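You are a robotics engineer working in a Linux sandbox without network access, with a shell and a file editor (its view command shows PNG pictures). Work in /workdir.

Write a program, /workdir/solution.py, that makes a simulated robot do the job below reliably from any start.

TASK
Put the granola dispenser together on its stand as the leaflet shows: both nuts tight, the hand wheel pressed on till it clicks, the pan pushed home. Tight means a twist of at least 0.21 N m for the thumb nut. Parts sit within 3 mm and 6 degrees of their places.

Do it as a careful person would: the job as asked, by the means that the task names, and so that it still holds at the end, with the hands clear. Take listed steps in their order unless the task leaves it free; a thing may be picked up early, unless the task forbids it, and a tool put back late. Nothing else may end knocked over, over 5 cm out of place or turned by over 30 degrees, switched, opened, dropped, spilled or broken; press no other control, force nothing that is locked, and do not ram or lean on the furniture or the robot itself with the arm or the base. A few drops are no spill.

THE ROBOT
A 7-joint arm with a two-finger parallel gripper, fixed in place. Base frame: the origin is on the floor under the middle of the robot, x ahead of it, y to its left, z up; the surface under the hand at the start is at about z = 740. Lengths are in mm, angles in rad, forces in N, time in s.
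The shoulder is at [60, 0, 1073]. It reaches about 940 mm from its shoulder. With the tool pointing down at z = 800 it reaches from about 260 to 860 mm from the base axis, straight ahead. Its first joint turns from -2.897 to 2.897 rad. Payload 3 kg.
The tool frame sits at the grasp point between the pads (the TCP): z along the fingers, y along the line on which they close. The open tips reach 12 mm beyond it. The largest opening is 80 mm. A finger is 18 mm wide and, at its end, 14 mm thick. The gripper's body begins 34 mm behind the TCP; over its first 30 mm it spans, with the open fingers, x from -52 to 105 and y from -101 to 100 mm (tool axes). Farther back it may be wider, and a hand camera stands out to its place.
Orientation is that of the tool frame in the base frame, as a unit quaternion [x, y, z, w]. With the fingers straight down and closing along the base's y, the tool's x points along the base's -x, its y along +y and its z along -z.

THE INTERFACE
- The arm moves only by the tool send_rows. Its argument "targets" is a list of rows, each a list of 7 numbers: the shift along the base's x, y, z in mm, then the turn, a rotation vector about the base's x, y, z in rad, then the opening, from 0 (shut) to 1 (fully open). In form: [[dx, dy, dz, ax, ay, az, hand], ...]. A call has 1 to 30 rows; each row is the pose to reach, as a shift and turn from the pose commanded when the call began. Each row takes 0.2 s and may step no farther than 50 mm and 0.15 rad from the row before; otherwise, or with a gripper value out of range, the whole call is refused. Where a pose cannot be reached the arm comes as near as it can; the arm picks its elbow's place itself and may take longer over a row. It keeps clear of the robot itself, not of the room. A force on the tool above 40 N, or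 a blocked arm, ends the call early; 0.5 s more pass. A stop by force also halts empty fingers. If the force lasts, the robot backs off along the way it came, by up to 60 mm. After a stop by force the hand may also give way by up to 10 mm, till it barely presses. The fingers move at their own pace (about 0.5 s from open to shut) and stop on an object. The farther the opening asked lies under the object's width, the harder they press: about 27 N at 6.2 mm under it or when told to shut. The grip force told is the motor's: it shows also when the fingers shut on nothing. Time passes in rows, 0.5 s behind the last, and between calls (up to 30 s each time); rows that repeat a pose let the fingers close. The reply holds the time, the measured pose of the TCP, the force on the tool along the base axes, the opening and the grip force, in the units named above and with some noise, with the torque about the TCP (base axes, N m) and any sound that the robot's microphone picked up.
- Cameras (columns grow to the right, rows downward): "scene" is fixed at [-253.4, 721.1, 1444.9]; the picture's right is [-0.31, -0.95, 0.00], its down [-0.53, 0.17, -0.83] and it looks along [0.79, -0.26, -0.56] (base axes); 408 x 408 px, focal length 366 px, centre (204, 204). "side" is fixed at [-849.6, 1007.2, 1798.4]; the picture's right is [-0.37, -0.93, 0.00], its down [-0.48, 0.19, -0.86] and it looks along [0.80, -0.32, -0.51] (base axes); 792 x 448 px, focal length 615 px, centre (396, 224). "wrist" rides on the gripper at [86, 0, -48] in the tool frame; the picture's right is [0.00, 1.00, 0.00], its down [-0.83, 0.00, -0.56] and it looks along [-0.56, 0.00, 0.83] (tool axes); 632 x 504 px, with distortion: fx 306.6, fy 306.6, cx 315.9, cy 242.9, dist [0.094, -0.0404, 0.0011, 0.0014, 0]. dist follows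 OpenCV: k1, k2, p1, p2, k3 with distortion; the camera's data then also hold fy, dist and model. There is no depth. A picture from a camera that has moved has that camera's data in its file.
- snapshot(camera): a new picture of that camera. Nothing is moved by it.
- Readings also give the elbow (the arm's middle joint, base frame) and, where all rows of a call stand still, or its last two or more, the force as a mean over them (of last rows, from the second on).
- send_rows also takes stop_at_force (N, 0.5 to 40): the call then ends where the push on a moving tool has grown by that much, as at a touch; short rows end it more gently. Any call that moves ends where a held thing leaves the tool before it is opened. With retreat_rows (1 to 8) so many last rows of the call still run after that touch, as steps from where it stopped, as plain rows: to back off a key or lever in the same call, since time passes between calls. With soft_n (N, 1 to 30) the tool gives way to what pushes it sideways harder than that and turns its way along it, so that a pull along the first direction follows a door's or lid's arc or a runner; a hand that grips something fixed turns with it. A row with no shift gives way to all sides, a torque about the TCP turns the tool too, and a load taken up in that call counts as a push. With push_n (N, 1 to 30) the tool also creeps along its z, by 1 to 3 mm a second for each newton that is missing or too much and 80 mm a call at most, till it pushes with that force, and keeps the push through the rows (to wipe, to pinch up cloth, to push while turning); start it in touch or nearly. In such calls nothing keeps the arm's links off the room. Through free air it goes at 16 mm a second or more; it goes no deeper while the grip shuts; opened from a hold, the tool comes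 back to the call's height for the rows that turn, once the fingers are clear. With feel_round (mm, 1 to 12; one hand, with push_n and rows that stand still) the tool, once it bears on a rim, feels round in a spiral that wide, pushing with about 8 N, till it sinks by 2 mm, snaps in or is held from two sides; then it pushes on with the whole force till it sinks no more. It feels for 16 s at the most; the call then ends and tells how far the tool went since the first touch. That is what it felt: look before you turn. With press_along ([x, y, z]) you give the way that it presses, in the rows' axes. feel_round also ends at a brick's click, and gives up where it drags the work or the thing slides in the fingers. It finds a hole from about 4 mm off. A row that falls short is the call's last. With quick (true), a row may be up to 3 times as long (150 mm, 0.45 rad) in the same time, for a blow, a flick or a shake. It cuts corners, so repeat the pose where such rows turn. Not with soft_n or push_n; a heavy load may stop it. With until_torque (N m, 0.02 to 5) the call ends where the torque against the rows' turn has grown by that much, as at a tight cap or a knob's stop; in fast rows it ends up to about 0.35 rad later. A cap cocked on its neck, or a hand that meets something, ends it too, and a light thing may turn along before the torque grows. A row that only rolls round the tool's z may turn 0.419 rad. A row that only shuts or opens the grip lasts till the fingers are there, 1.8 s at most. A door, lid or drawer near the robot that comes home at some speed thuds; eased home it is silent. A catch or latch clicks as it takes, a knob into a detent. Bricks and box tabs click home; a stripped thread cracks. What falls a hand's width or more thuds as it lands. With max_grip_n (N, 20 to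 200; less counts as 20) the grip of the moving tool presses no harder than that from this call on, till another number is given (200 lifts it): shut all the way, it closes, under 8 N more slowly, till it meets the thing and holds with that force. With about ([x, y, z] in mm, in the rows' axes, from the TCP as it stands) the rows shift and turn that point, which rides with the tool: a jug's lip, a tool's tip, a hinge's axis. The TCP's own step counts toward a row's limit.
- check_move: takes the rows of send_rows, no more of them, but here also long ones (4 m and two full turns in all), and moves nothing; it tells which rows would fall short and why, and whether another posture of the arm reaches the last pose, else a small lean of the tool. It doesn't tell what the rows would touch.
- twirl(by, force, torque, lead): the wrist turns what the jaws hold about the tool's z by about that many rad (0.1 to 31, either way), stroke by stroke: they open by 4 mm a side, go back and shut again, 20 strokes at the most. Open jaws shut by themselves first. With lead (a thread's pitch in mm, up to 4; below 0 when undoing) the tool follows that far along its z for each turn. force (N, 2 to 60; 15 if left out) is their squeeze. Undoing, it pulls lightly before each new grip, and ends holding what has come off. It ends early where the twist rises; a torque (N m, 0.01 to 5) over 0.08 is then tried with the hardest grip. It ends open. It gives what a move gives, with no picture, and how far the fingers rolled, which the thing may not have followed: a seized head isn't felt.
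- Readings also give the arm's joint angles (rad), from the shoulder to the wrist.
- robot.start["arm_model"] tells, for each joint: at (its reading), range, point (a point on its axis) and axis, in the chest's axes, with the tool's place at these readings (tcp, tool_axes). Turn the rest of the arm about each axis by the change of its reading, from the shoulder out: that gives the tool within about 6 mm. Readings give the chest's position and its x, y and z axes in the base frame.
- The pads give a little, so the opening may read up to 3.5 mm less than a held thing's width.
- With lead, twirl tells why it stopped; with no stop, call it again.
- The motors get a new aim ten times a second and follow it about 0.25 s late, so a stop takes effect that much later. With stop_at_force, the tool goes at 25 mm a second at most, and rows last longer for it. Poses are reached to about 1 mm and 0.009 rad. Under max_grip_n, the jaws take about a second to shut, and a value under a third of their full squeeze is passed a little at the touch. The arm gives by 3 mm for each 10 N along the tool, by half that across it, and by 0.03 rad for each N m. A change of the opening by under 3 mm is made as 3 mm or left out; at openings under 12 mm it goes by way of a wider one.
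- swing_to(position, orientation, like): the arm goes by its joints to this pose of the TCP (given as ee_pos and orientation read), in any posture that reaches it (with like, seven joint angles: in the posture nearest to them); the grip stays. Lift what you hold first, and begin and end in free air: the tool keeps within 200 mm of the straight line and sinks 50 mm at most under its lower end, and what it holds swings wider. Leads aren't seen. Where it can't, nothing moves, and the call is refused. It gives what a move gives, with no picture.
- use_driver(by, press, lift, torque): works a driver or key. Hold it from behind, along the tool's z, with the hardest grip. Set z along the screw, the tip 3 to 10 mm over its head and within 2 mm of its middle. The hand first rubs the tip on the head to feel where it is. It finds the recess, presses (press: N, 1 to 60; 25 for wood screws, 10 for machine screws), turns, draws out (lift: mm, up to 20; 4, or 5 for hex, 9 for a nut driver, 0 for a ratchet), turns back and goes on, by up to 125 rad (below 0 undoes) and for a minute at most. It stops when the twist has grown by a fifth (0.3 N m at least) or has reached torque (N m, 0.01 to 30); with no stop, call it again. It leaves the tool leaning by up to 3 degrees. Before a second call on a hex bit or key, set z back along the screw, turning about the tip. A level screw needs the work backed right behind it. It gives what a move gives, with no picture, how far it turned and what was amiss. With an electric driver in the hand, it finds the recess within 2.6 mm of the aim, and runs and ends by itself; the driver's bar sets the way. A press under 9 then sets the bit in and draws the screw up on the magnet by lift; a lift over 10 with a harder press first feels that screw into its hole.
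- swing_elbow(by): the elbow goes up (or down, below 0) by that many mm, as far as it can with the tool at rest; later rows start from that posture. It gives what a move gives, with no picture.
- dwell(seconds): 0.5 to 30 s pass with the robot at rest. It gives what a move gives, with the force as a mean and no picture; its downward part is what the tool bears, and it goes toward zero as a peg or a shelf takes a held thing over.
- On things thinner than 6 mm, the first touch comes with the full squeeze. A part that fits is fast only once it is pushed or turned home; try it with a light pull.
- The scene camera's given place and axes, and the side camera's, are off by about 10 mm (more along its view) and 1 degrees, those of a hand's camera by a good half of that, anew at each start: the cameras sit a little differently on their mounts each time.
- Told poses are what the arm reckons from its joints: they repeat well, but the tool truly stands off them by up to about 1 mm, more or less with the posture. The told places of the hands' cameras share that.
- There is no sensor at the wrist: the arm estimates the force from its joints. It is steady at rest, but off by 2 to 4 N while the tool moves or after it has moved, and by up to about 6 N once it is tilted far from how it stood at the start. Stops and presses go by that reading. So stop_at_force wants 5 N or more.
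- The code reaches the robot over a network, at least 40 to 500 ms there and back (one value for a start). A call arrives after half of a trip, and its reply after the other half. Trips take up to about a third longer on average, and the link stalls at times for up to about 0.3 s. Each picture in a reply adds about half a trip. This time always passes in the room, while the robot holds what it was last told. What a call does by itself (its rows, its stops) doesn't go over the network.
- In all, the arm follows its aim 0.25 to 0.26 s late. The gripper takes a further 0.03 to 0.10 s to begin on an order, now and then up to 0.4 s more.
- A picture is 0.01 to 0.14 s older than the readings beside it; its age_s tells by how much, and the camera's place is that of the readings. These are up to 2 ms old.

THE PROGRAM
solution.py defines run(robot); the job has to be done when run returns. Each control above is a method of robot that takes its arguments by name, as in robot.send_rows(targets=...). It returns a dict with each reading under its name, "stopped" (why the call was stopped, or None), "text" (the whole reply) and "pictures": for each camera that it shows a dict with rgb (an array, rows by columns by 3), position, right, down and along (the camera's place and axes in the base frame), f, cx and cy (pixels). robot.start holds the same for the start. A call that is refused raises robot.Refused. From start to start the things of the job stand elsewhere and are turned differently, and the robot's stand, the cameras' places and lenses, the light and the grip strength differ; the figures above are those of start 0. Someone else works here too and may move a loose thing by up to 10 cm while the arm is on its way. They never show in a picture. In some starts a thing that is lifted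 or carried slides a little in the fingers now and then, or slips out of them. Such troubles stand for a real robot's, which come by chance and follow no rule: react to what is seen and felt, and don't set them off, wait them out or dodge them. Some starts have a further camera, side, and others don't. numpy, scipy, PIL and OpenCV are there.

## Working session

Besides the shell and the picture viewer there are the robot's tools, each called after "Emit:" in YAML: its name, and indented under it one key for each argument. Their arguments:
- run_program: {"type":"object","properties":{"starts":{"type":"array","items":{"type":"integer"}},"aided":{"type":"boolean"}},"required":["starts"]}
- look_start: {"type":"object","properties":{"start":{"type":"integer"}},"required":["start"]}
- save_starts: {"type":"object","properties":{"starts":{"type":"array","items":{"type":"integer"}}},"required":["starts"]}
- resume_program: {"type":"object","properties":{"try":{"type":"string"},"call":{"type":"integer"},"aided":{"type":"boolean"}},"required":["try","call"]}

Start 0 reads:
time: 0.0
ee_pos: [374.8, 110.1, 1086.0]
orientation: [-0.001, 1.0, 0.0, 0.0]
contact_force: [0.0, 0.0, 0.0]
wrist_torque: [0.0, 0.0, 0.0]
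opening: 80.0
finger_force: 0.2
joint angles: [0.565, -0.714, -0.204, 2.67, -0.145, 1.178, 0.464]
elbow: [-54.0, -91.9, 1365.1]
chest position: [-0.1, 0.3, 1073.0]
chest axes: [[1.0, 0.0002, 0.0], [-0.0002, 1.0, 0.0], [0.0, 0.0, 1.0]]
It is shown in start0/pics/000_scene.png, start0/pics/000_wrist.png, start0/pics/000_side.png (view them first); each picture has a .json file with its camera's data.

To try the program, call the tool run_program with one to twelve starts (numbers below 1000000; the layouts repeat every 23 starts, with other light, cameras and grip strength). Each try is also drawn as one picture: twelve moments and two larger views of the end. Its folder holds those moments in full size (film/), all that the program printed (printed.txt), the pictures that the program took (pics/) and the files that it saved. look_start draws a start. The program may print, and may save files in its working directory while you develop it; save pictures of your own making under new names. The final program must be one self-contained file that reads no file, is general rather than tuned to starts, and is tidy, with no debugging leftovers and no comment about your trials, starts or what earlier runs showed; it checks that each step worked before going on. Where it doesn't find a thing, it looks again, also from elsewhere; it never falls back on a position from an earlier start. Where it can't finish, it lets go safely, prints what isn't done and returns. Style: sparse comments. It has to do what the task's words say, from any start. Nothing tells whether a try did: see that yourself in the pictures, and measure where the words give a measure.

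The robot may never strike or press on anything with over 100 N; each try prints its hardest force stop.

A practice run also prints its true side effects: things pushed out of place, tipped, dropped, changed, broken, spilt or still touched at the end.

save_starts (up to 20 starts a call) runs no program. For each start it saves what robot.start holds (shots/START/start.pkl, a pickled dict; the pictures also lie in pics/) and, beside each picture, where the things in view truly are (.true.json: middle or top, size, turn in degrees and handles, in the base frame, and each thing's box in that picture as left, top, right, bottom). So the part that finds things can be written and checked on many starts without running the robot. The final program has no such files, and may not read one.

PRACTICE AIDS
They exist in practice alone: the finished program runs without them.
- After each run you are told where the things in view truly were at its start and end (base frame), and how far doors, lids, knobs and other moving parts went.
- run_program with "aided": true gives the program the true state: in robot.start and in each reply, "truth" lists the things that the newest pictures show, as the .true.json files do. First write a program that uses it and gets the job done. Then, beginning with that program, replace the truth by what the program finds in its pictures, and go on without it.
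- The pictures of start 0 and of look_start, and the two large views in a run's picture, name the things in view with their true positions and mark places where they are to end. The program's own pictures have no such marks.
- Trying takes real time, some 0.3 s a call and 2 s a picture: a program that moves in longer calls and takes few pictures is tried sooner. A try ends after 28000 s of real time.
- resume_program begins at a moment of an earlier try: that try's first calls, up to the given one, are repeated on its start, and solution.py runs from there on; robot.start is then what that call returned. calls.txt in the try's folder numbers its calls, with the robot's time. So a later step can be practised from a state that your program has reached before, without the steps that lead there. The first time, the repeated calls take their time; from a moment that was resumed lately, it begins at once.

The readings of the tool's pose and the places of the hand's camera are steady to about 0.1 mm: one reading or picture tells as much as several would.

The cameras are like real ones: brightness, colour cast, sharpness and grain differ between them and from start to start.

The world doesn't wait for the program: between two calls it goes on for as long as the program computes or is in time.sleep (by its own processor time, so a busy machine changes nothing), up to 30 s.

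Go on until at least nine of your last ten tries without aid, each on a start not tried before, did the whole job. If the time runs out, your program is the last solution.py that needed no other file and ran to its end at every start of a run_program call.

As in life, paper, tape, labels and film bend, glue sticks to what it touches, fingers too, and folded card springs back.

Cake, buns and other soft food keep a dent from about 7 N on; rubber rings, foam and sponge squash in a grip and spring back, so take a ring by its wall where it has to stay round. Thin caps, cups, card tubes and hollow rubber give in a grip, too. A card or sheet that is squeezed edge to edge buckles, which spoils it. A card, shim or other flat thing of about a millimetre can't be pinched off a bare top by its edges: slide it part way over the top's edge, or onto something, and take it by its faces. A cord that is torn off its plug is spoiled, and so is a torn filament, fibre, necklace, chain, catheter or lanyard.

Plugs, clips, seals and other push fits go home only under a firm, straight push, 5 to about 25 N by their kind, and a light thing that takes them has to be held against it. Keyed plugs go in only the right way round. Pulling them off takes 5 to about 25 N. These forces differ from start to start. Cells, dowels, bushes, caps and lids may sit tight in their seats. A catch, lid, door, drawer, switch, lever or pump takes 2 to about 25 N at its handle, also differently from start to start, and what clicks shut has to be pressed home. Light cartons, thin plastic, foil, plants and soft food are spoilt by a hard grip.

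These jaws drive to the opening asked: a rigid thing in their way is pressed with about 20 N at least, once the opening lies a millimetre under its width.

```bash
cd /workdir; ls -laR . | head -50; for f in start0/pics/*.json; do echo $f; cat $f; echo; done; nproc; free -g; python3 -c "import cv2, scipy, numpy; print(cv2.__version__, scipy.__version__, numpy.__version__)"; pip list 2>/dev/null
```

```text
.:
total 16
drwxr-xr-x  4 agent agent 4096 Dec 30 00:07 .
drwxr-xr-x 22 root  root  4096 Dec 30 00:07 ..
drwxr-xr-x  2 agent agent 4096 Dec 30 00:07 pics
drwxr-xr-x  3 agent agent 4096 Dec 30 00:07 start0

./pics:
total 8
drwxr-xr-x 2 agent agent 4096 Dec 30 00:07 .
drwxr-xr-x 4 agent agent 4096 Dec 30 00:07 ..

./start0:
total 12
drwxr-xr-x 3 agent agent 4096 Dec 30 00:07 .
drwxr-xr-x 4 agent agent 4096 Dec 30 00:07 ..
drwxr-xr-x 2 agent agent 4096 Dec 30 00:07 pics

./start0/pics:
total 1192
drwxr-xr-x 2 agent agent   4096 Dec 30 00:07 .
drwxr-xr-x 3 agent agent   4096 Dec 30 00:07 ..
-rw-r--r-- 1 agent agent    198 Jan  1  1970 000_scene.json
-rw-r--r-- 1 agent agent 286221 Jan  1  1970 000_scene.png
-rw-r--r-- 1 agent agent    199 Jan  1  1970 000_side.json
-rw-r--r-- 1 agent agent 570717 Jan  1  1970 000_side.png
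-rw-r--r-- 1 agent agent    270 Jan  1  1970 000_wrist.json
-rw-r--r-- 1 agent agent 336244 Jan  1  1970 000_wrist.png
start0/pics/000_scene.json
{"position": [-253.4, 721.1, 1444.9], "right": [-0.3087, -0.9512, 0.0], "down": [-0.5303, 0.1721, -0.8301], "along": [0.7896, -0.2563, -0.5576], "f": 365.5, "cx": 204.0, "cy": 204.0, "age_s": 0.097}
start0/pics/000_side.json
{"position": [-849.6, 1007.2, 1798.4], "right": [-0.3714, -0.9285, 0.0], "down": [-0.4766, 0.1906, -0.8582], "along": [0.7968, -0.3187, -0.5133], "f": 615.4, "cx": 396.0, "cy": 224.0, "age_s": 0.102}
start0/pics/000_wrist.json
{"position": [288.7, 109.6, 1133.1], "right": [-0.0021, 1.0, -0.0002], "down": [0.8276, 0.0019, 0.5613], "along": [0.5613, 0.001, -0.8276], "f": 306.6, "cx": 315.9, "cy": 242.9, "fy": 306.6, "dist": [0.094, -0.0404, 0.0011, 0.0014, 0], "model": "radial", "age_s": 0.116}
2
               total        used        free      shared  buff/cache   available
Mem:               3           0           3           0           0           3
Swap:              0           0           0
4.12.0 1.16.1 2.3.5
```

View /workdir/start0/pics/000_scene.png

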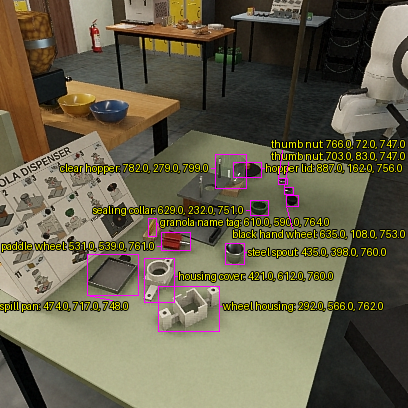

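View /workdir/start0/pics/000_wrist.png

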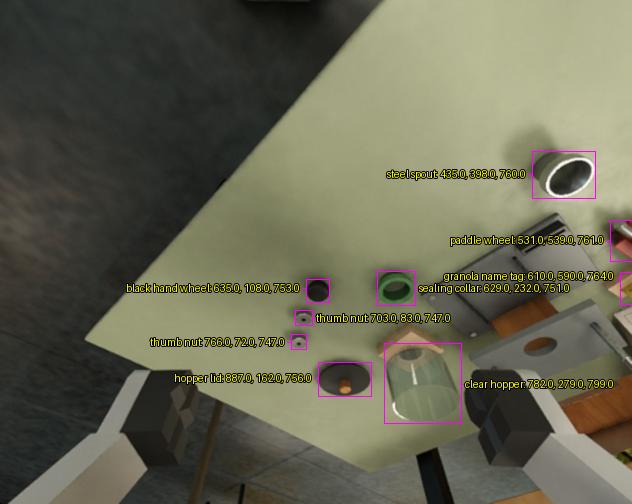

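View /workdir/start0/pics/000_side.png

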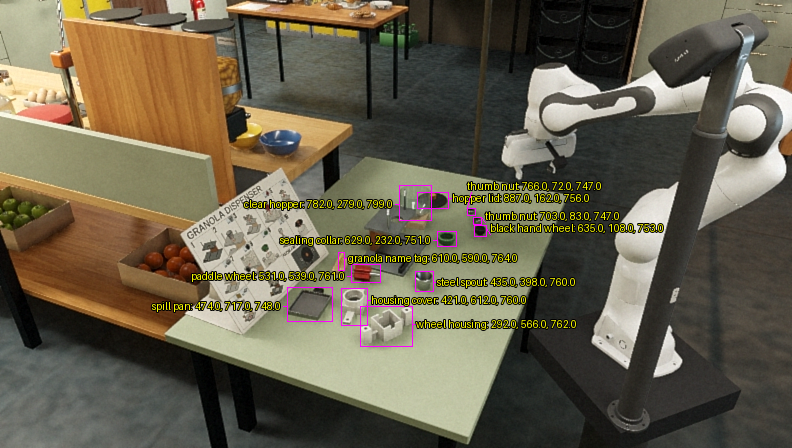

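Emit:
save_starts:
  starts: [0,1,2,3,4,5,6,7,8,9,10,11,12,13,14,15,16,17,18,19]

```text
shots/0: start.pkl, pics/000_scene.true.json, pics/000_wrist.true.json, pics/000_side.true.json
shots/1: start.pkl, pics/000_scene.true.json, pics/000_wrist.true.json, pics/000_side.true.json
shots/2: start.pkl, pics/000_scene.true.json, pics/000_wrist.true.json, pics/000_side.true.json
shots/3: start.pkl, pics/000_scene.true.json, pics/000_wrist.true.json, pics/000_side.true.json
shots/4: start.pkl, pics/000_scene.true.json, pics/000_wrist.true.json, pics/000_side.true.json
shots/5: start.pkl, pics/000_scene.true.json, pics/000_wrist.true.json, pics/000_side.true.json
shots/6: start.pkl, pics/000_scene.true.json, pics/000_wrist.true.json, pics/000_side.true.json
shots/7: start.pkl, pics/000_scene.true.json, pics/000_wrist.true.json, pics/000_side.true.json
shots/8: start.pkl, pics/000_scene.true.json, pics/000_wrist.true.json, pics/000_side.true.json
shots/9: start.pkl, pics/000_scene.true.json, pics/000_wrist.true.json, pics/000_side.true.json
shots/10: start.pkl, pics/000_scene.true.json, pics/000_wrist.true.json, pics/000_side.true.json
shots/11: start.pkl, pics/000_scene.true.json, pics/000_wrist.true.json, pics/000_side.true.json
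shots/12: start.pkl, pics/000_scene.true.json, pics/000_wrist.true.json, pics/000_side.true.json
shots/13: start.pkl, pics/000_scene.true.json, pics/000_wrist.true.json, pics/000_side.true.json
shots/14: start.pkl, pics/000_scene.true.json, pics/000_wrist.true.json, pics/000_side.true.json
shots/15: start.pkl, pics/000_scene.true.json, pics/000_wrist.true.json, pics/000_side.true.json
shots/16: start.pkl, pics/000_scene.true.json, pics/000_wrist.true.json, pics/000_side.true.json
shots/17: start.pkl, pics/000_scene.true.json, pics/000_wrist.true.json, pics/000_side.true.json
shots/18: start.pkl, pics/000_scene.true.json, pics/000_wrist.true.json, pics/000_side.true.json
shots/19: start.pkl, pics/000_scene.true.json, pics/000_wrist.true.json, pics/000_side.true.json
```

Emit:
look_start:
  start: 1

```text
time: 0.0
ee_pos: [424.8, -90.2, 1068.7]
orientation: [-0.001, 1.0, 0.0, 0.0]
contact_force: [0.0, 0.0, 0.0]
wrist_torque: [0.0, 0.0, 0.0]
opening: 80.0
finger_force: 0.2
joint angles: [-0.227, -0.531, -0.014, 2.601, -0.009, 1.072, -0.236]
elbow: [-27.0, 19.1, 1387.2]
chest position: [-0.0, 0.0, 1073.0]
chest axes: [[1.0, 0.0, 0.0], [0.0, 1.0, 0.0], [0.0, 0.0, 1.0]]
pictures: runs/002_start1/pics/000_scene.png, runs/002_start1/pics/000_wrist.png, runs/002_start1/pics/000_side.png
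```

```bash
cd /workdir; ls -R shots/0 runs; cat shots/0/pics/000_side.true.json; echo; python3 -c "
import pickle
d=pickle.load(open('shots/0/start.pkl','rb'))
for k,v in d.items():
    if k=='pictures':
        for c,p in v.items(): print(c,{a:(b if a!='rgb' else b.shape) for a,b in p.items()})
    else: print(k,v)
"
```

```text
runs:
002_start1

runs/002_start1:
pics

runs/002_start1/pics:
000_scene.json
000_scene.png
000_side.json
000_side.png
000_wrist.json
000_wrist.png

shots/0:
pics
start.pkl

shots/0/pics:
000_scene.json
000_scene.png
000_scene.true.json
000_side.json
000_side.png
000_side.true.json
000_wrist.json
000_wrist.png
000_wrist.true.json
{"time_s": 0.0, "things": [{"name": "steel spout", "centre": [435.0, 398.0, 760.0], "size": [48.0, 48.0, 40.0], "yaw": -26.0, "tilt": 0, "foot_top_z": [740.0, 780.0], "box": [415, 271, 433, 291]}, {"name": "wheel housing", "centre": [292.0, 566.0, 762.0], "size": [150.0, 58.0, 44.0], "yaw": -76.0, "tilt": 0, "foot_top_z": [740.0, 784.0], "box": [360, 306, 412, 346]}, {"name": "housing cover", "centre": [421.0, 612.0, 760.0], "size": [150.0, 58.0, 40.0], "yaw": -34.0, "tilt": 0, "foot_top_z": [740.0, 780.0], "box": [341, 288, 367, 325]}, {"name": "paddle wheel", "centre": [531.0, 539.0, 761.0], "size": [47.0, 42.0, 84.0], "yaw": -32.0, "tilt": 90, "foot_top_z": [740.0, 782.0], "box": [351, 264, 380, 282]}, {"name": "sealing collar", "centre": [629.0, 232.0, 751.0], "size": [56.0, 56.0, 23.0], "yaw": -15.0, "tilt": 0, "foot_top_z": [740.0, 763.0], "box": [437, 231, 456, 246]}, {"name": "clear hopper", "centre": [782.0, 279.0, 799.0], "size": [104.0, 104.0, 112.0], "yaw": -37.0, "tilt": 0, "foot_top_z": [743.0, 855.0], "box": [399, 185, 431, 220]}, {"name": "hopper lid", "centre": [887.0, 162.0, 756.0], "size": [108.0,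 108.0, 32.0], "yaw": -46.0, "tilt": 0, "foot_top_z": [740.0, 772.0], "box": [417, 192, 448, 208]}, {"name": "spill pan", "centre": [474.0, 717.0, 748.0], "size": [90.0, 120.0, 16.0], "yaw": 51.0, "tilt": 0, "foot_top_z": [740.0, 756.0], "box": [287, 287, 332, 321]}, {"name": "granola name tag", "centre": [610.0, 590.0, 764.0], "size": [50.0, 4.0, 40.0], "yaw": -32.0, "tilt": 0, "foot_top_z": [744.0, 784.0], "box": [338, 252, 344, 270]}, {"name": "thumb nut", "centre": [703.0, 83.0, 747.0], "size": [29.0, 28.0, 15.0], "yaw": -28.0, "tilt": 0, "foot_top_z": [740.0, 755.0], "box": [473, 217, 481, 224]}, {"name": "thumb nut", "centre": [766.0, 72.0, 747.0], "size": [29.0, 28.0, 15.0], "yaw": -66.0, "tilt": 0, "foot_top_z": [740.0, 755.0], "box": [467, 208, 475, 215]}, {"name": "black hand wheel", "centre": [635.0, 108.0, 753.0], "size": [37.0, 37.0, 26.0], "yaw": -43.0, "tilt": 0, "foot_top_z": [740.0, 766.0], "box": [474, 225, 486, 236]}]}
stopped None
text time: 0.0
ee_pos: [374.8, 110.1, 1086.0]
orientation: [-0.001, 1.0, 0.0, 0.0]
contact_force: [0.0, 0.0, 0.0]
wrist_torque: [0.0, 0.0, 0.0]
opening: 80.0
finger_force: 0.2
joint angles: [0.565, -0.714, -0.204, 2.67, -0.145, 1.178, 0.464]
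elbow: [-54.0, -91.9, 1365.1]
chest position: [-0.1, 0.3, 1073.0]
chest axes: [[1.0, 0.0002, 0.0], [-0.0002, 1.0, 0.0], [0.0, 0.0, 1.0]]
time 0.0
ee_pos [374.8, 110.1, 1086.0]
orientation [-0.001, 1.0, 0.0, 0.0]
contact_force [0.0, 0.0, 0.0]
wrist_torque [0.0, 0.0, 0.0]
opening 80.0
finger_force 0.2
joint angles [0.565, -0.714, -0.204, 2.67, -0.145, 1.178, 0.464]
elbow [-54.0, -91.9, 1365.1]
chest position [-0.1, 0.3, 1073.0]
chest axes [[1.0, 0.0002, 0.0], [-0.0002, 1.0, 0.0], [0.0, 0.0, 1.0]]
scene {'position': array([-253.4,  721.1, 1444.9]), 'right': array([-0.3087, -0.9512,  0.    ]), 'down': array([-0.5303,  0.1721, -0.8301]), 'along': array([ 0.7896, -0.2563, -0.5576]), 'f': 365.5, 'cx': 204.0, 'cy': 204.0, 'age_s': 0.097, 'rgb': (408, 408, 3)}
wrist {'position': array([ 288.7,  109.6, 1133.1]), 'right': array([-2.1e-03,  1.0e+00, -2.0e-04]), 'down': array([0.8276, 0.0019, 0.5613]), 'along': array([ 0.5613,  0.001 , -0.8276]), 'f': 306.6, 'cx': 315.9, 'cy': 242.9, 'fy': 306.6, 'dist': array([ 0.094 , -0.0404,  0.0011,  0.0014,  0.    ]), 'model': 'radial', 'age_s': 0.116, 'rgb': (504, 632, 3)}
side {'position': array([-849.6, 1007.2, 1798.4]), 'right': array([-0.3714, -0.9285,  0.    ]), 'down': array([-0.4766,  0.1906, -0.8582]), 'along': array([ 0.7968, -0.3187, -0.5133]), 'f': 615.4, 'cx': 396.0, 'cy': 224.0, 'age_s': 0.102, 'rgb': (448, 792, 3)}
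arm_model {'at': [0.56618, -0.71297, -0.20473, 2.67035, -0.14469, 1.17827, 0.46408], 'range': [[-2.86234, 2.86234], [-1.72788, 1.72788], [-2.86234, 2.86234], [0.10472, 3.03687], [-2.86234, 2.86234], [-0.57596, 3.12414], [-3.64774, 2.07694]], 'point': [[60.0, 0.0, 0.0], [60.0, 0.0, 0.0], [-114.4, -110.9, 239.0], [-53.9, -92.3, 291.9], [296.3, 70.6, 220.1], [296.3, 70.6, 220.1], [374.8, 110.1, 113.0]], 'axis': [[0.0, 0.0, 1.0], [-0.5364, 0.8439, 0.0], [-0.552, -0.3509, 0.7564], [-0.3954, 0.9088, 0.133], [0.8251, 0.4151, -0.3833], [-0.4495, 0.8933, -0.0001], [-0.0007, -0.0005, -1.0]], 'slides': [False, False, False, False, False, False, False], 'tcp': [374.7, 110.0, 13.0], 'tool_axes': [[-1.0, -0.0021, 0.0007], [-0.0021, 1.0, -0.0005], [-0.0007, -0.0005, -1.0]]}
```

Emit:
save_starts:
  starts: [20,21,22,23,24,25]

```text
shots/20: start.pkl, pics/000_scene.true.json, pics/000_wrist.true.json, pics/000_side.true.json
shots/21: start.pkl, pics/000_scene.true.json, pics/000_wrist.true.json, pics/000_side.true.json
shots/22: start.pkl, pics/000_scene.true.json, pics/000_wrist.true.json, pics/000_side.true.json
shots/23: start.pkl, pics/000_scene.true.json, pics/000_wrist.true.json, pics/000_side.true.json
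shots/24: start.pkl, pics/000_scene.true.json, pics/000_wrist.true.json, pics/000_side.true.json
shots/25: start.pkl, pics/000_scene.true.json, pics/000_wrist.true.json, pics/000_side.true.json
```

View /workdir/runs/002_start1/pics/000_side.png

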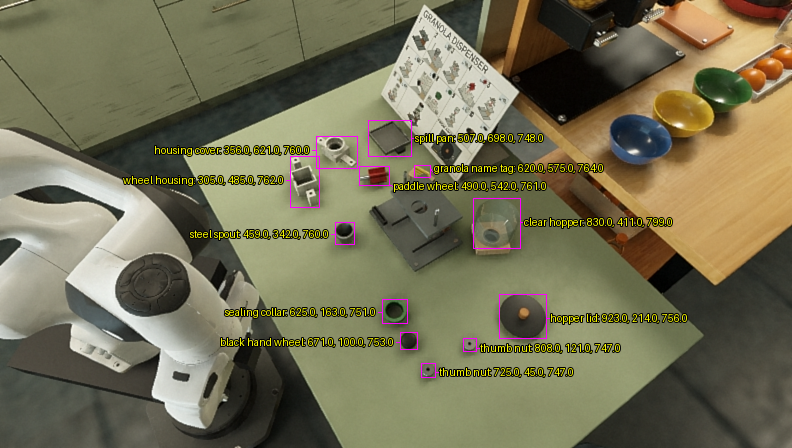

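```bash
cd /workdir; mkdir -p tmp; cat > tmp/tab.py <<'E'
import json,pickle,glob,numpy as np,cv2
for s in range(26):
    d=pickle.load(open(f'shots/{s}/start.pkl','rb'))
    th={}
    for f in glob.glob(f'shots/{s}/pics/*.true.json'):
        for t in json.load(open(f))['things']:
            th[(t['name'],tuple(t['centre']))]=t
    print(s,d['ee_pos'],d['chest position'],[(c,p['rgb'].shape[:2],p['position'].round().tolist(),p['f']) for c,p in d['pictures'].items()])
    print('    ',' | '.join(f"{k[0].split()[-1][:6]} {int(k[1][0])},{int(k[1][1])},{int(k[1][2])} y{int(t['yaw'])}" for k,t in sorted(th.items())))
E
python3 tmp/tab.py
```

```text
0 [374.8, 110.1, 1086.0] [-0.1, 0.3, 1073.0] [('scene', (408, 408), [-253.0, 721.0, 1445.0], 365.5), ('wrist', (504, 632), [289.0, 110.0, 1133.0], 306.6), ('side', (448, 792), [-850.0, 1007.0, 1798.0], 615.4)]
     wheel 635,108,753 y-43 | hopper 782,279,799 y-37 | tag 610,590,764 y-32 | lid 887,162,756 y-46 | cover 421,612,760 y-34 | wheel 531,539,761 y-32 | collar 629,232,751 y-15 | pan 474,717,748 y51 | spout 435,398,760 y-26 | nut 703,83,747 y-28 | nut 766,72,747 y-66 | housin 292,566,762 y-76
1 [424.8, -90.2, 1068.7] [-0.0, 0.0, 1073.0] [('scene', (408, 408), [-50.0, 357.0, 1776.0], 404.0), ('wrist', (504, 632), [338.0, -90.0, 1116.0], 306.6), ('side', (448, 792), [709.0, -242.0, 1775.0], 462.4)]
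     wheel 671,100,753 y-68 | hopper 830,411,799 y-75 | tag 620,575,764 y-26 | lid 923,214,756 y-76 | cover 356,621,760 y-30 | wheel 490,542,761 y-65 | collar 625,163,751 y-60 | pan 507,698,748 y45 | spout 459,342,760 y-49 | nut 725,45,747 y-54 | nut 808,121,747 y-21 | housin 305,485,762 y-54
2 [369.7, 222.0, 1118.6] [-0.0, 0.0, 1073.2] [('scene', (408, 408), [774.0, -322.0, 1653.0], 456.8), ('wrist', (504, 632), [284.0, 222.0, 1165.0], 306.6), ('side', (448, 792), [956.0, -825.0, 2178.0], 615.4)]
     wheel 695,228,753 y-82 | hopper 817,342,799 y-16 | tag 566,616,764 y-73 | lid 913,217,756 y-32 | cover 396,633,760 y-45 | wheel 488,540,761 y-31 | collar 533,183,751 y-8 | pan 476,719,748 y58 | spout 433,429,760 y-48 | nut 702,83,747 y-66 | nut 838,115,747 y-46 | housin 327,537,762 y-51
3 [155.0, 354.3, 1119.5] [-0.0, 0.1, 1072.9] [('scene', (408, 408), [847.0, -677.0, 1796.0], 560.5), ('wrist', (504, 632), [69.0, 354.0, 1166.0], 306.6), ('side', (448, 792), [-220.0, 743.0, 1468.0], 580.0)]
     wheel 735,164,753 y-32 | hopper 786,292,799 y-58 | tag 594,592,764 y-33 | lid 910,175,756 y-41 | cover 407,640,760 y-45 | wheel 516,534,761 y-28 | collar 591,272,751 y-37 | pan 487,689,748 y43 | spout 428,416,760 y-54 | nut 659,137,747 y-65 | nut 759,81,747 y-44 | housin 336,573,762 y-57
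4 [439.6, 36.6, 1160.6] [-0.2, -0.0, 1073.1] [('scene', (408, 408), [795.0, -337.0, 1624.0], 471.9), ('wrist', (504, 632), [354.0, 37.0, 1208.0], 306.6), ('side', (448, 792), [-371.0, 701.0, 1862.0], 615.4)]
     wheel 691,142,753 y-44 | hopper 778,300,799 y-49 | tag 598,598,764 y-71 | lid 900,237,756 y-50 | cover 413,618,760 y-37 | wheel 516,542,761 y-40 | collar 684,230,751 y-46 | pan 483,698,748 y51 | spout 387,418,760 y-27 | nut 657,87,747 y-71 | nut 814,110,747 y-38 | housin 336,546,762 y-42
5 [181.0, 428.0, 1132.6] [-0.1, -0.0, 1073.0] [('scene', (408, 408), [517.0, -473.0, 1487.0], 390.6), ('wrist', (504, 632), [94.0, 428.0, 1179.0], 306.6), ('side', (448, 792), [-593.0, 320.0, 1631.0], 615.4)]
     wheel 660,156,753 y-62 | hopper 779,274,799 y-35 | tag 635,572,764 y-34 | lid 895,195,756 y-54 | cover 383,639,760 y-59 | wheel 511,538,761 y-40 | collar 630,234,751 y-18 | pan 486,704,748 y44 | spout 448,407,760 y-21 | nut 681,54,747 y-10 | nut 850,89,747 y-34 | housin 280,550,762 y-9
6 [538.6, -142.3, 1144.3] [-0.0, 0.2, 1073.2] [('scene', (408, 408), [-60.0, 821.0, 1873.0], 441.9), ('wrist', (504, 632), [453.0, -142.0, 1191.0], 306.6), ('side', (448, 792), [175.0, 1344.0, 2082.0], 615.4)]
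     wheel 631,-201,753 y-125 | hopper 867,-159,799 y-80 | tag 841,242,764 y-87 | lid 797,-316,756 y-81 | cover 732,358,760 y-93 | wheel 735,232,761 y-89 | collar 513,-53,751 y-56 | pan 832,395,748 y0 | spout 560,102,760 y-61 | nut 514,-246,747 y-81 | nut 523,-319,747 y-65 | housin 611,345,762 y-117
7 [369.6, 101.5, 1111.4] [-0.2, 0.0, 1072.9] [('scene', (408, 408), [-586.0, 540.0, 1592.0], 455.4), ('wrist', (504, 632), [284.0, 102.0, 1158.0], 306.6), ('side', (448, 792), [-710.0, 1145.0, 1786.0], 615.4)]
     wheel 682,114,753 y-36 | hopper 837,368,799 y-76 | tag 583,590,764 y-24 | lid 897,189,756 y-65 | cover 407,640,760 y-45 | wheel 494,536,761 y-35 | collar 544,253,751 y-38 | pan 478,706,748 y40 | spout 392,379,760 y-16 | nut 730,25,747 y-30 | nut 851,79,747 y-27 | housin 312,584,762 y-25
8 [521.9, -116.2, 1144.7] [0.0, 0.3, 1073.1] [('scene', (408, 408), [833.0, -430.0, 1538.0], 469.7), ('wrist', (504, 632), [436.0, -116.0, 1192.0], 306.6), ('side', (448, 792), [-299.0, 345.0, 1539.0], 595.6)]
     wheel 692,174,753 y-73 | hopper 775,291,799 y-49 | tag 640,616,764 y-32 | lid 905,205,756 y-71 | cover 415,638,760 y-47 | wheel 485,542,761 y-41 | collar 610,203,751 y-46 | pan 491,702,748 y39 | spout 447,386,760 y-16 | nut 709,99,747 y-41 | nut 783,74,747 y-37 | housin 296,446,762 y-16
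9 [424.9, -55.9, 1154.0] [0.0, -0.1, 1073.0] [('scene', (408, 408), [-528.0, 768.0, 1656.0], 464.3), ('wrist', (504, 632), [339.0, -55.0, 1201.0], 306.6), ('side', (448, 792), [-93.0, 327.0, 1733.0], 548.2)]
     wheel 660,175,753 y-32 | hopper 820,316,799 y-48 | tag 562,617,764 y-53 | lid 896,177,756 y-50 | cover 366,655,760 y-40 | wheel 505,549,761 y-22 | collar 564,239,751 y-38 | pan 477,718,748 y53 | spout 448,372,760 y-42 | nut 714,53,747 y-51 | nut 769,87,747 y-61 | housin 288,529,762 y-17
10 [179.8, 459.2, 1100.7] [0.0, 0.0, 1072.9] [('scene', (408, 408), [708.0, -396.0, 1590.0], 404.5), ('wrist', (504, 632), [94.0, 459.0, 1147.0], 306.6), ('side', (448, 792), [855.0, -953.0, 2071.0], 615.4)]
     wheel 619,151,753 y-11 | hopper 769,290,799 y-43 | tag 651,596,764 y-55 | lid 917,231,756 y-55 | cover 374,675,760 y-48 | wheel 536,543,761 y-39 | collar 566,258,751 y-75 | pan 475,714,748 y47 | spout 430,314,760 y-54 | nut 773,89,747 y-22 | nut 844,104,747 y-18 | housin 339,548,762 y-30
11 [424.6, 261.2, 1138.5] [0.1, -0.1, 1073.2] [('scene', (408, 408), [782.0, -251.0, 1659.0], 420.0), ('wrist', (504, 632), [339.0, 262.0, 1186.0], 306.6), ('side', (448, 792), [996.0, -809.0, 2122.0], 615.4)]
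     wheel 686,151,753 y-73 | hopper 784,285,799 y-38 | tag 574,591,764 y-26 | lid 875,186,756 y-45 | cover 386,660,760 y-47 | wheel 497,534,761 y-7 | collar 657,239,751 y-70 | pan 477,705,748 y47 | spout 489,355,760 y-46 | nut 814,103,747 y-55 | nut 830,46,747 y-38 | housin 288,571,762 y-68
12 [460.7, 86.8, 1162.6] [0.0, 0.0, 1073.1] [('scene', (408, 408), [-127.0, 689.0, 1545.0], 392.5), ('wrist', (504, 632), [376.0, 87.0, 1209.0], 306.6), ('side', (448, 792), [775.0, -383.0, 1544.0], 526.6)]
     wheel 643,113,753 y-35 | hopper 830,313,799 y-46 | tag 560,623,764 y-55 | lid 898,174,756 y-46 | cover 380,663,760 y-46 | wheel 505,554,761 y-62 | collar 598,181,751 y-35 | pan 464,724,748 y51 | spout 485,330,760 y-68 | nut 736,59,747 y-23 | nut 802,117,747 y-38 | housin 340,546,762 y-70
13 [187.6, 520.5, 1110.3] [0.0, -0.1, 1073.0] [('scene', (408, 408), [825.0, -531.0, 1928.0], 560.5), ('wrist', (504, 632), [102.0, 520.0, 1158.0], 306.6), ('side', (448, 792), [438.0, -1061.0, 1975.0], 615.4)]
     wheel 639,105,753 y-68 | hopper 804,310,799 y-41 | tag 625,604,764 y-22 | lid 886,158,756 y-38 | cover 348,620,760 y-15 | wheel 512,543,761 y-48 | collar 573,260,751 y-8 | pan 492,683,748 y46 | spout 433,350,760 y-29 | nut 702,51,747 y-24 | nut 773,86,747 y-34 | housin 333,460,762 y-48
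14 [286.9, 268.9, 1164.4] [-0.0, -0.2, 1073.0] [('scene', (408, 408), [722.0, -423.0, 2020.0], 560.5), ('wrist', (504, 632), [201.0, 269.0, 1212.0], 306.6), ('side', (448, 792), [17.0, 673.0, 1695.0], 477.9)]
     wheel 651,142,753 y-50 | hopper 783,263,799 y-44 | tag 604,603,764 y-72 | lid 898,185,756 y-34 | cover 339,610,760 y-23 | wheel 491,550,761 y-38 | collar 532,221,751 y-40 | pan 493,707,748 y43 | spout 446,388,760 y-78 | nut 778,95,747 y-45 | nut 784,23,747 y-44 | housin 305,462,762 y-21
15 [527.8, 52.1, 1144.6] [0.0, 0.0, 1073.0] [('scene', (408, 408), [-108.0, 517.0, 1618.0], 372.5), ('wrist', (504, 632), [442.0, 51.0, 1192.0], 306.6), ('side', (448, 792), [-626.0, 668.0, 2138.0], 615.4)]
     wheel 643,124,753 y-58 | hopper 795,288,799 y-53 | tag 569,635,764 y-23 | lid 902,192,756 y-26 | cover 385,650,760 y-54 | wheel 509,535,761 y-36 | collar 563,167,751 y-22 | pan 478,708,748 y44 | spout 445,429,760 y-45 | nut 698,86,747 y-57 | nut 769,-17,747 y-11 | housin 325,531,762 y-70
16 [306.8, 399.9, 1113.2] [-0.0, -0.0, 1073.0] [('scene', (408, 408), [471.0, -173.0, 1707.0], 437.6), ('wrist', (504, 632), [222.0, 400.0, 1160.0], 306.6), ('side', (448, 792), [455.0, -751.0, 2198.0], 615.4)]
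     wheel 691,272,753 y-39 | hopper 744,373,799 y-39 | tag 568,663,764 y-55 | lid 867,300,756 y-47 | cover 323,699,760 y-46 | wheel 450,616,761 y-62 | collar 454,282,751 y-62 | pan 424,752,748 y45 | spout 411,430,760 y-75 | nut 686,122,747 y-36 | nut 747,191,747 y-41 | housin 243,614,762 y-21
17 [233.0, 459.2, 1065.6] [0.2, 0.1, 1073.0] [('scene', (408, 408), [520.0, -267.0, 1767.0], 413.8), ('wrist', (504, 632), [148.0, 460.0, 1113.0], 306.6), ('side', (448, 792), [511.0, -931.0, 2177.0], 615.4)]
     wheel 692,238,753 y-32 | hopper 776,294,799 y-47 | tag 637,601,764 y-52 | lid 915,203,756 y-56 | cover 396,654,760 y-48 | wheel 523,547,761 y-54 | collar 594,175,751 y-60 | pan 460,739,748 y44 | spout 407,356,760 y-40 | nut 712,48,747 y-57 | nut 772,7,747 y-53 | housin 332,565,762 y-29
18 [393.2, 117.6, 1115.1] [0.0, -0.2, 1073.1] [('scene', (408, 408), [790.0, -409.0, 1575.0], 431.9), ('wrist', (504, 632), [307.0, 118.0, 1162.0], 306.6), ('side', (448, 792), [-424.0, 761.0, 1757.0], 615.4)]
     wheel 759,160,753 y-43 | hopper 789,280,799 y-39 | tag 591,611,764 y-64 | lid 888,166,756 y-48 | cover 372,591,760 y-71 | wheel 520,552,761 y-39 | collar 658,237,751 y-68 | pan 460,721,748 y44 | spout 429,296,760 y-77 | nut 752,54,747 y-9 | nut 794,105,747 y-49 | housin 289,439,762 y-8
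19 [186.0, 492.8, 1166.1] [-0.2, 0.0, 1073.1] [('scene', (408, 408), [507.0, -285.0, 1678.0], 362.9), ('wrist', (504, 632), [100.0, 493.0, 1213.0], 306.6), ('side', (448, 792), [492.0, -766.0, 2253.0], 615.4)]
     wheel 678,104,753 y-13 | hopper 792,287,799 y-61 | tag 624,574,764 y-43 | lid 901,176,756 y-44 | cover 327,602,760 y-49 | wheel 523,537,761 y-56 | collar 616,189,751 y-57 | pan 503,686,748 y40 | spout 400,351,760 y-51 | nut 737,37,747 y-69 | nut 794,89,747 y-53 | housin 301,500,762 y-39
20 [443.9, -77.5, 1073.3] [-0.1, 0.1, 1073.0] [('scene', (408, 408), [-271.0, 593.0, 2038.0], 458.9), ('wrist', (504, 632), [358.0, -78.0, 1120.0], 306.6), ('side', (448, 792), [561.0, -306.0, 1762.0], 472.5)]
     wheel 745,149,753 y-83 | hopper 815,304,799 y-55 | tag 586,601,764 y-58 | lid 900,179,756 y-26 | cover 395,643,760 y-29 | wheel 514,541,761 y-62 | collar 655,204,751 y-31 | pan 495,705,748 y41 | spout 456,458,760 y-32 | nut 735,45,747 y-25 | nut 775,-3,747 y-63 | housin 259,491,762 y-62
21 [425.2, 33.4, 1140.0] [0.1, -0.0, 1073.1] [('scene', (408, 408), [872.0, -375.0, 1531.0], 460.4), ('wrist', (504, 632), [340.0, 33.0, 1187.0], 306.6), ('side', (448, 792), [-73.0, 543.0, 1688.0], 493.8)]
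     wheel 658,116,753 y-55 | hopper 787,301,799 y-47 | tag 614,658,764 y-40 | lid 898,168,756 y-48 | cover 397,656,760 y-45 | wheel 499,551,761 y-40 | collar 567,174,751 y-67 | pan 492,717,748 y31 | spout 473,346,760 y-73 | nut 724,32,747 y-72 | nut 810,95,747 y-61 | housin 291,585,762 y-66
22 [390.3, 234.9, 1062.4] [0.1, 0.1, 1073.0] [('scene', (408, 408), [617.0, -827.0, 1617.0], 560.5), ('wrist', (504, 632), [305.0, 235.0, 1109.0], 306.6), ('side', (448, 792), [-534.0, 717.0, 1617.0], 615.4)]
     wheel 719,178,753 y-40 | hopper 793,295,799 y-66 | tag 560,628,764 y-43 | lid 900,160,756 y-47 | cover 362,595,760 y-70 | wheel 493,549,761 y-52 | collar 639,194,751 y-41 | pan 468,734,748 y56 | spout 474,388,760 y-33 | nut 731,78,747 y-59 | nut 788,48,747 y-39 | housin 306,412,762 y-23
23 [506.6, -38.4, 1160.8] [-0.1, -0.2, 1073.2] [('scene', (408, 408), [-724.0, 840.0, 2070.0], 560.5), ('wrist', (504, 632), [420.0, -39.0, 1206.0], 306.6), ('side', (448, 792), [-274.0, 662.0, 1453.0], 556.1)]
     wheel 635,108,753 y-43 | hopper 782,279,799 y-37 | tag 610,590,764 y-32 | lid 887,162,756 y-46 | cover 421,612,760 y-34 | wheel 531,539,761 y-32 | collar 629,232,751 y-15 | pan 474,717,748 y51 | spout 435,398,760 y-26 | nut 703,83,747 y-28 | nut 766,72,747 y-66 | housin 292,566,762 y-76
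24 [219.6, 424.3, 1142.2] [-0.0, -0.2, 1072.9] [('scene', (408, 408), [570.0, -313.0, 1704.0], 397.8), ('wrist', (504, 632), [134.0, 424.0, 1189.0], 306.6), ('side', (448, 792), [586.0, -804.0, 2270.0], 615.4)]
     wheel 671,100,753 y-68 | hopper 830,411,799 y-75 | tag 620,575,764 y-26 | lid 923,215,756 y-76 | cover 356,621,760 y-30 | wheel 490,542,761 y-65 | collar 625,163,751 y-60 | pan 506,698,748 y45 | spout 459,342,760 y-49 | nut 725,45,747 y-54 | nut 808,121,747 y-21 | housin 305,485,762 y-54
25 [395.8, 164.0, 1139.8] [0.0, -0.1, 1072.8] [('scene', (408, 408), [886.0, -331.0, 1594.0], 485.7), ('wrist', (504, 632), [310.0, 164.0, 1187.0], 306.6), ('side', (448, 792), [-188.0, 568.0, 1594.0], 566.1)]
     wheel 695,228,753 y-82 | hopper 817,342,799 y-16 | tag 566,615,764 y-73 | lid 913,217,756 y-32 | cover 397,633,760 y-45 | wheel 488,540,761 y-31 | collar 533,183,751 y-8 | pan 476,719,748 y58 | spout 433,429,760 y-48 | nut 702,83,747 y-66 | nut 838,115,747 y-46 | housin 327,537,762 y-51
```

```bash
cd /workdir; cat > tmp/mont.py <<'E'
import pickle,numpy as np,cv2
for cam,sz in (('scene',(408,408)),('wrist',(474,378)),('side',(528,299))):
    ims=[]
    for s in range(12):
        d=pickle.load(open(f'shots/{s}/start.pkl','rb'))
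        im=d['pictures'][cam]['rgb'] if cam in d['pictures'] else np.zeros((10,10,3),np.uint8)
        im=cv2.resize(im,sz,interpolation=cv2.INTER_AREA)[:,:,::-1].copy()
        cv2.putText(im,str(s),(5,25),0,0.8,(0,255,255),2)
        ims.append(im)
    cv2.imwrite(f'tmp/m_{cam}.png',np.vstack([np.hstack(ims[i:i+4]) for i in range(0,12,4)]))
E
python3 tmp/mont.py
```

```text
(no output)
```

View /workdir/tmp/m_scene.png

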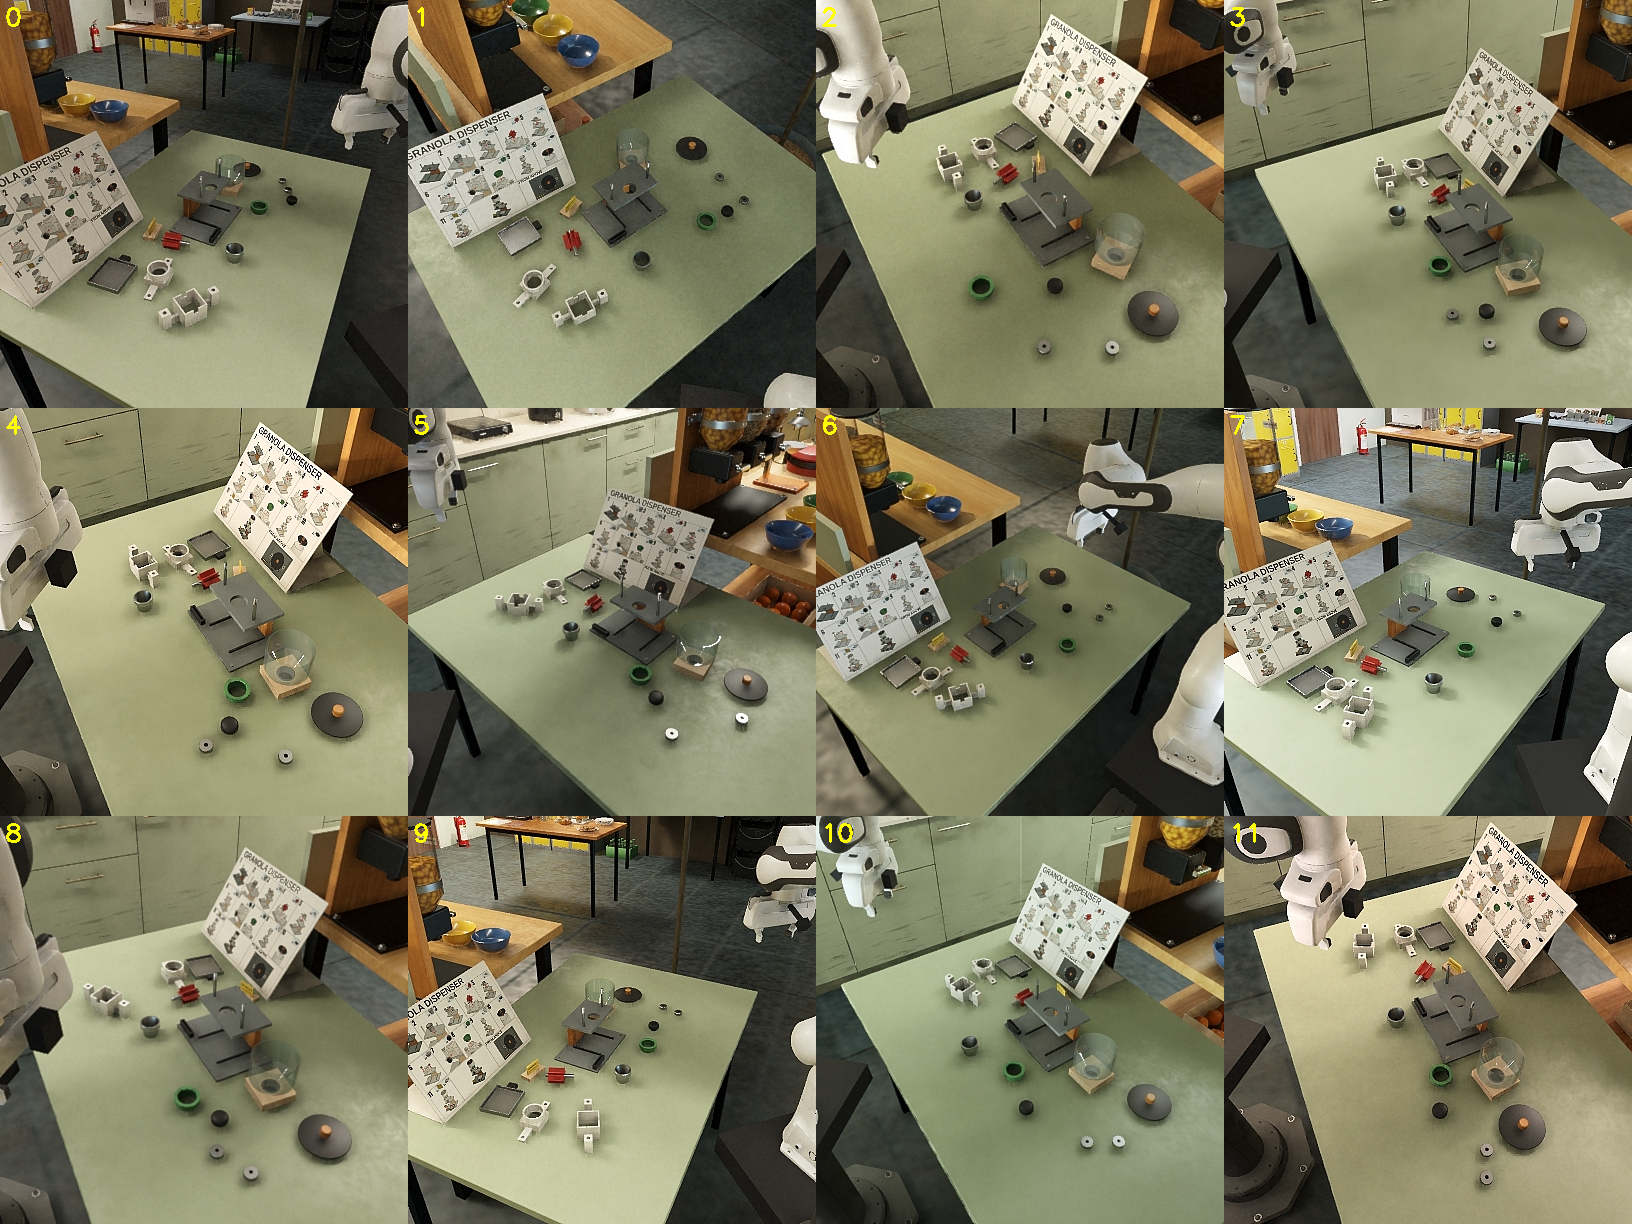

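View /workdir/tmp/m_wrist.png

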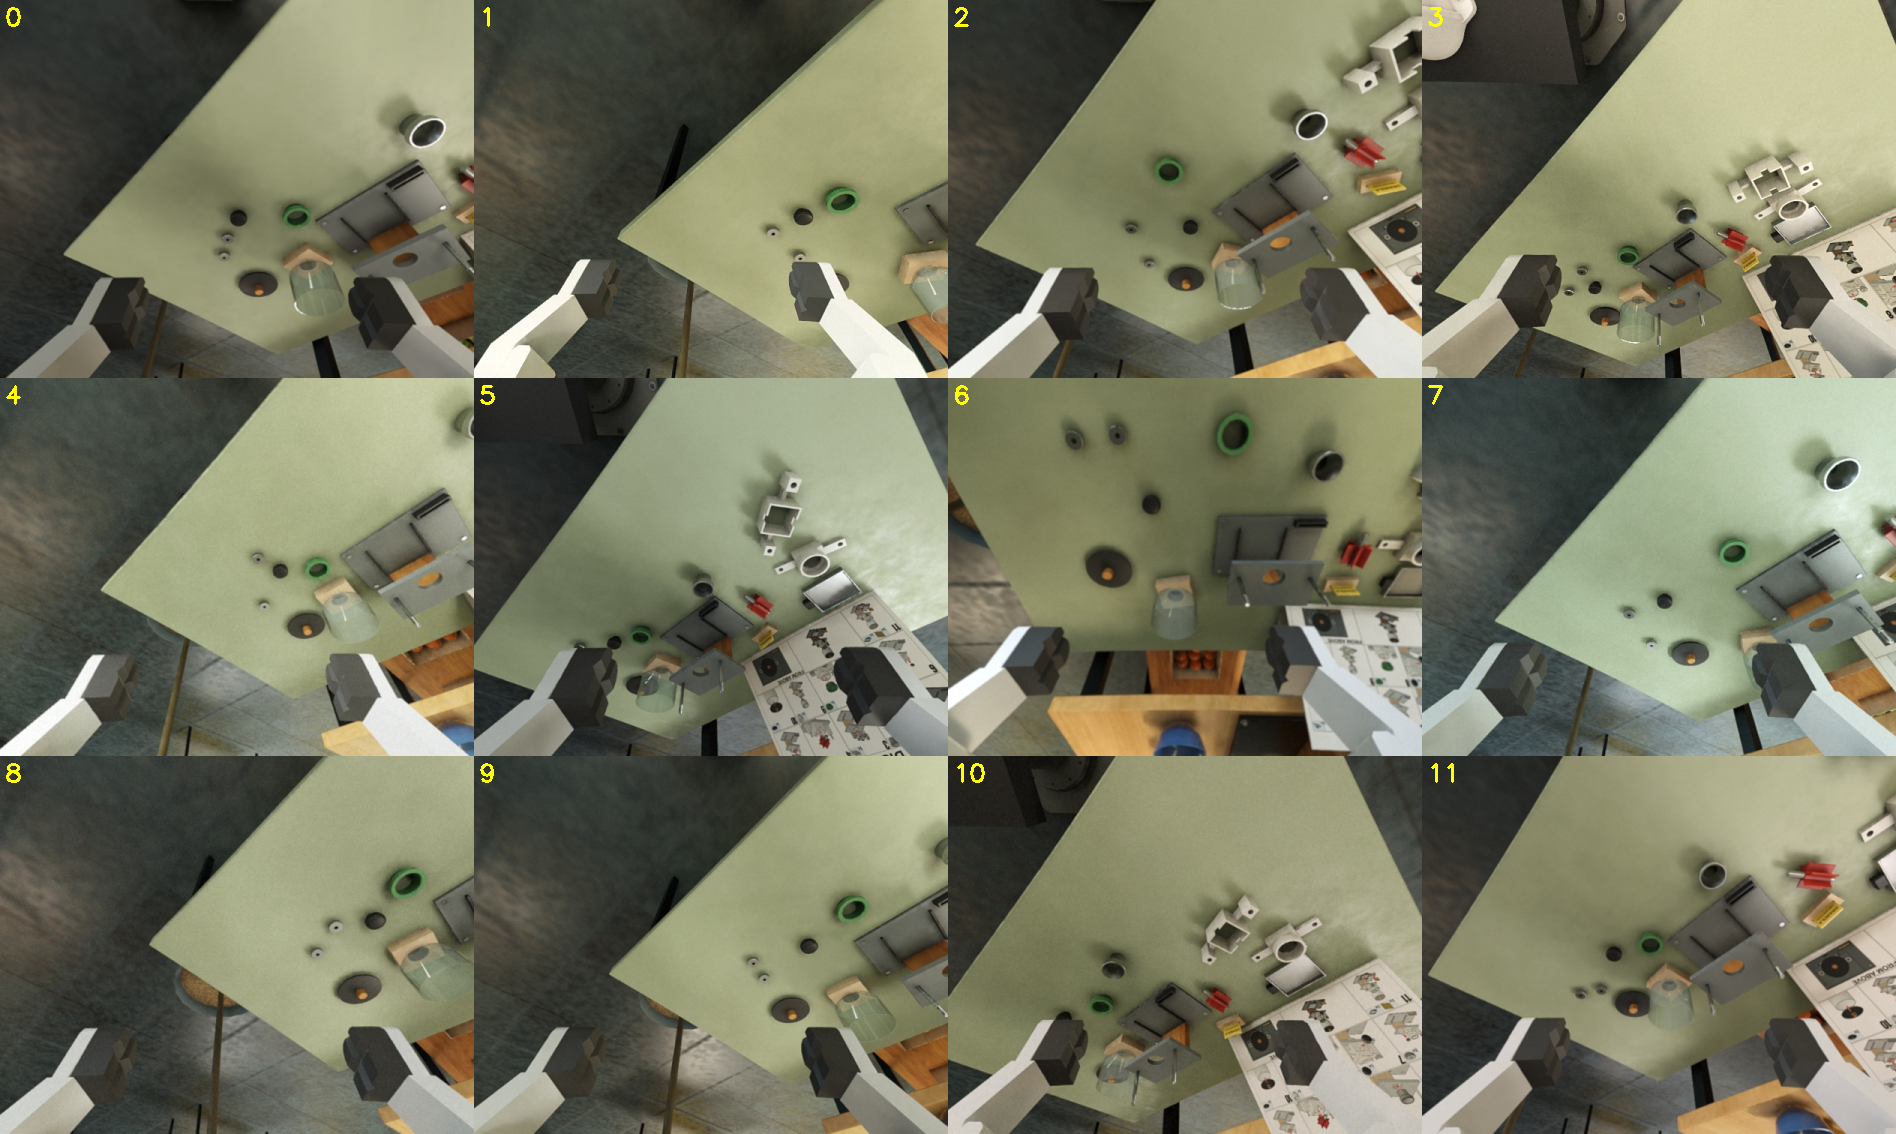

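```bash
cd /workdir; python3 -c "
import pickle,cv2,numpy as np
d=pickle.load(open('shots/1/start.pkl','rb'))
a=cv2.resize(d['pictures']['scene']['rgb'][80:340,0:260,::-1],None,fx=3,fy=3,interpolation=cv2.INTER_CUBIC)
b=cv2.resize(d['pictures']['side']['rgb'][0:260,290:550,::-1],None,fx=3,fy=3,interpolation=cv2.INTER_CUBIC)
cv2.imwrite('tmp/a.png',np.hstack([a,b]))
"
```

```text
(no output)
```

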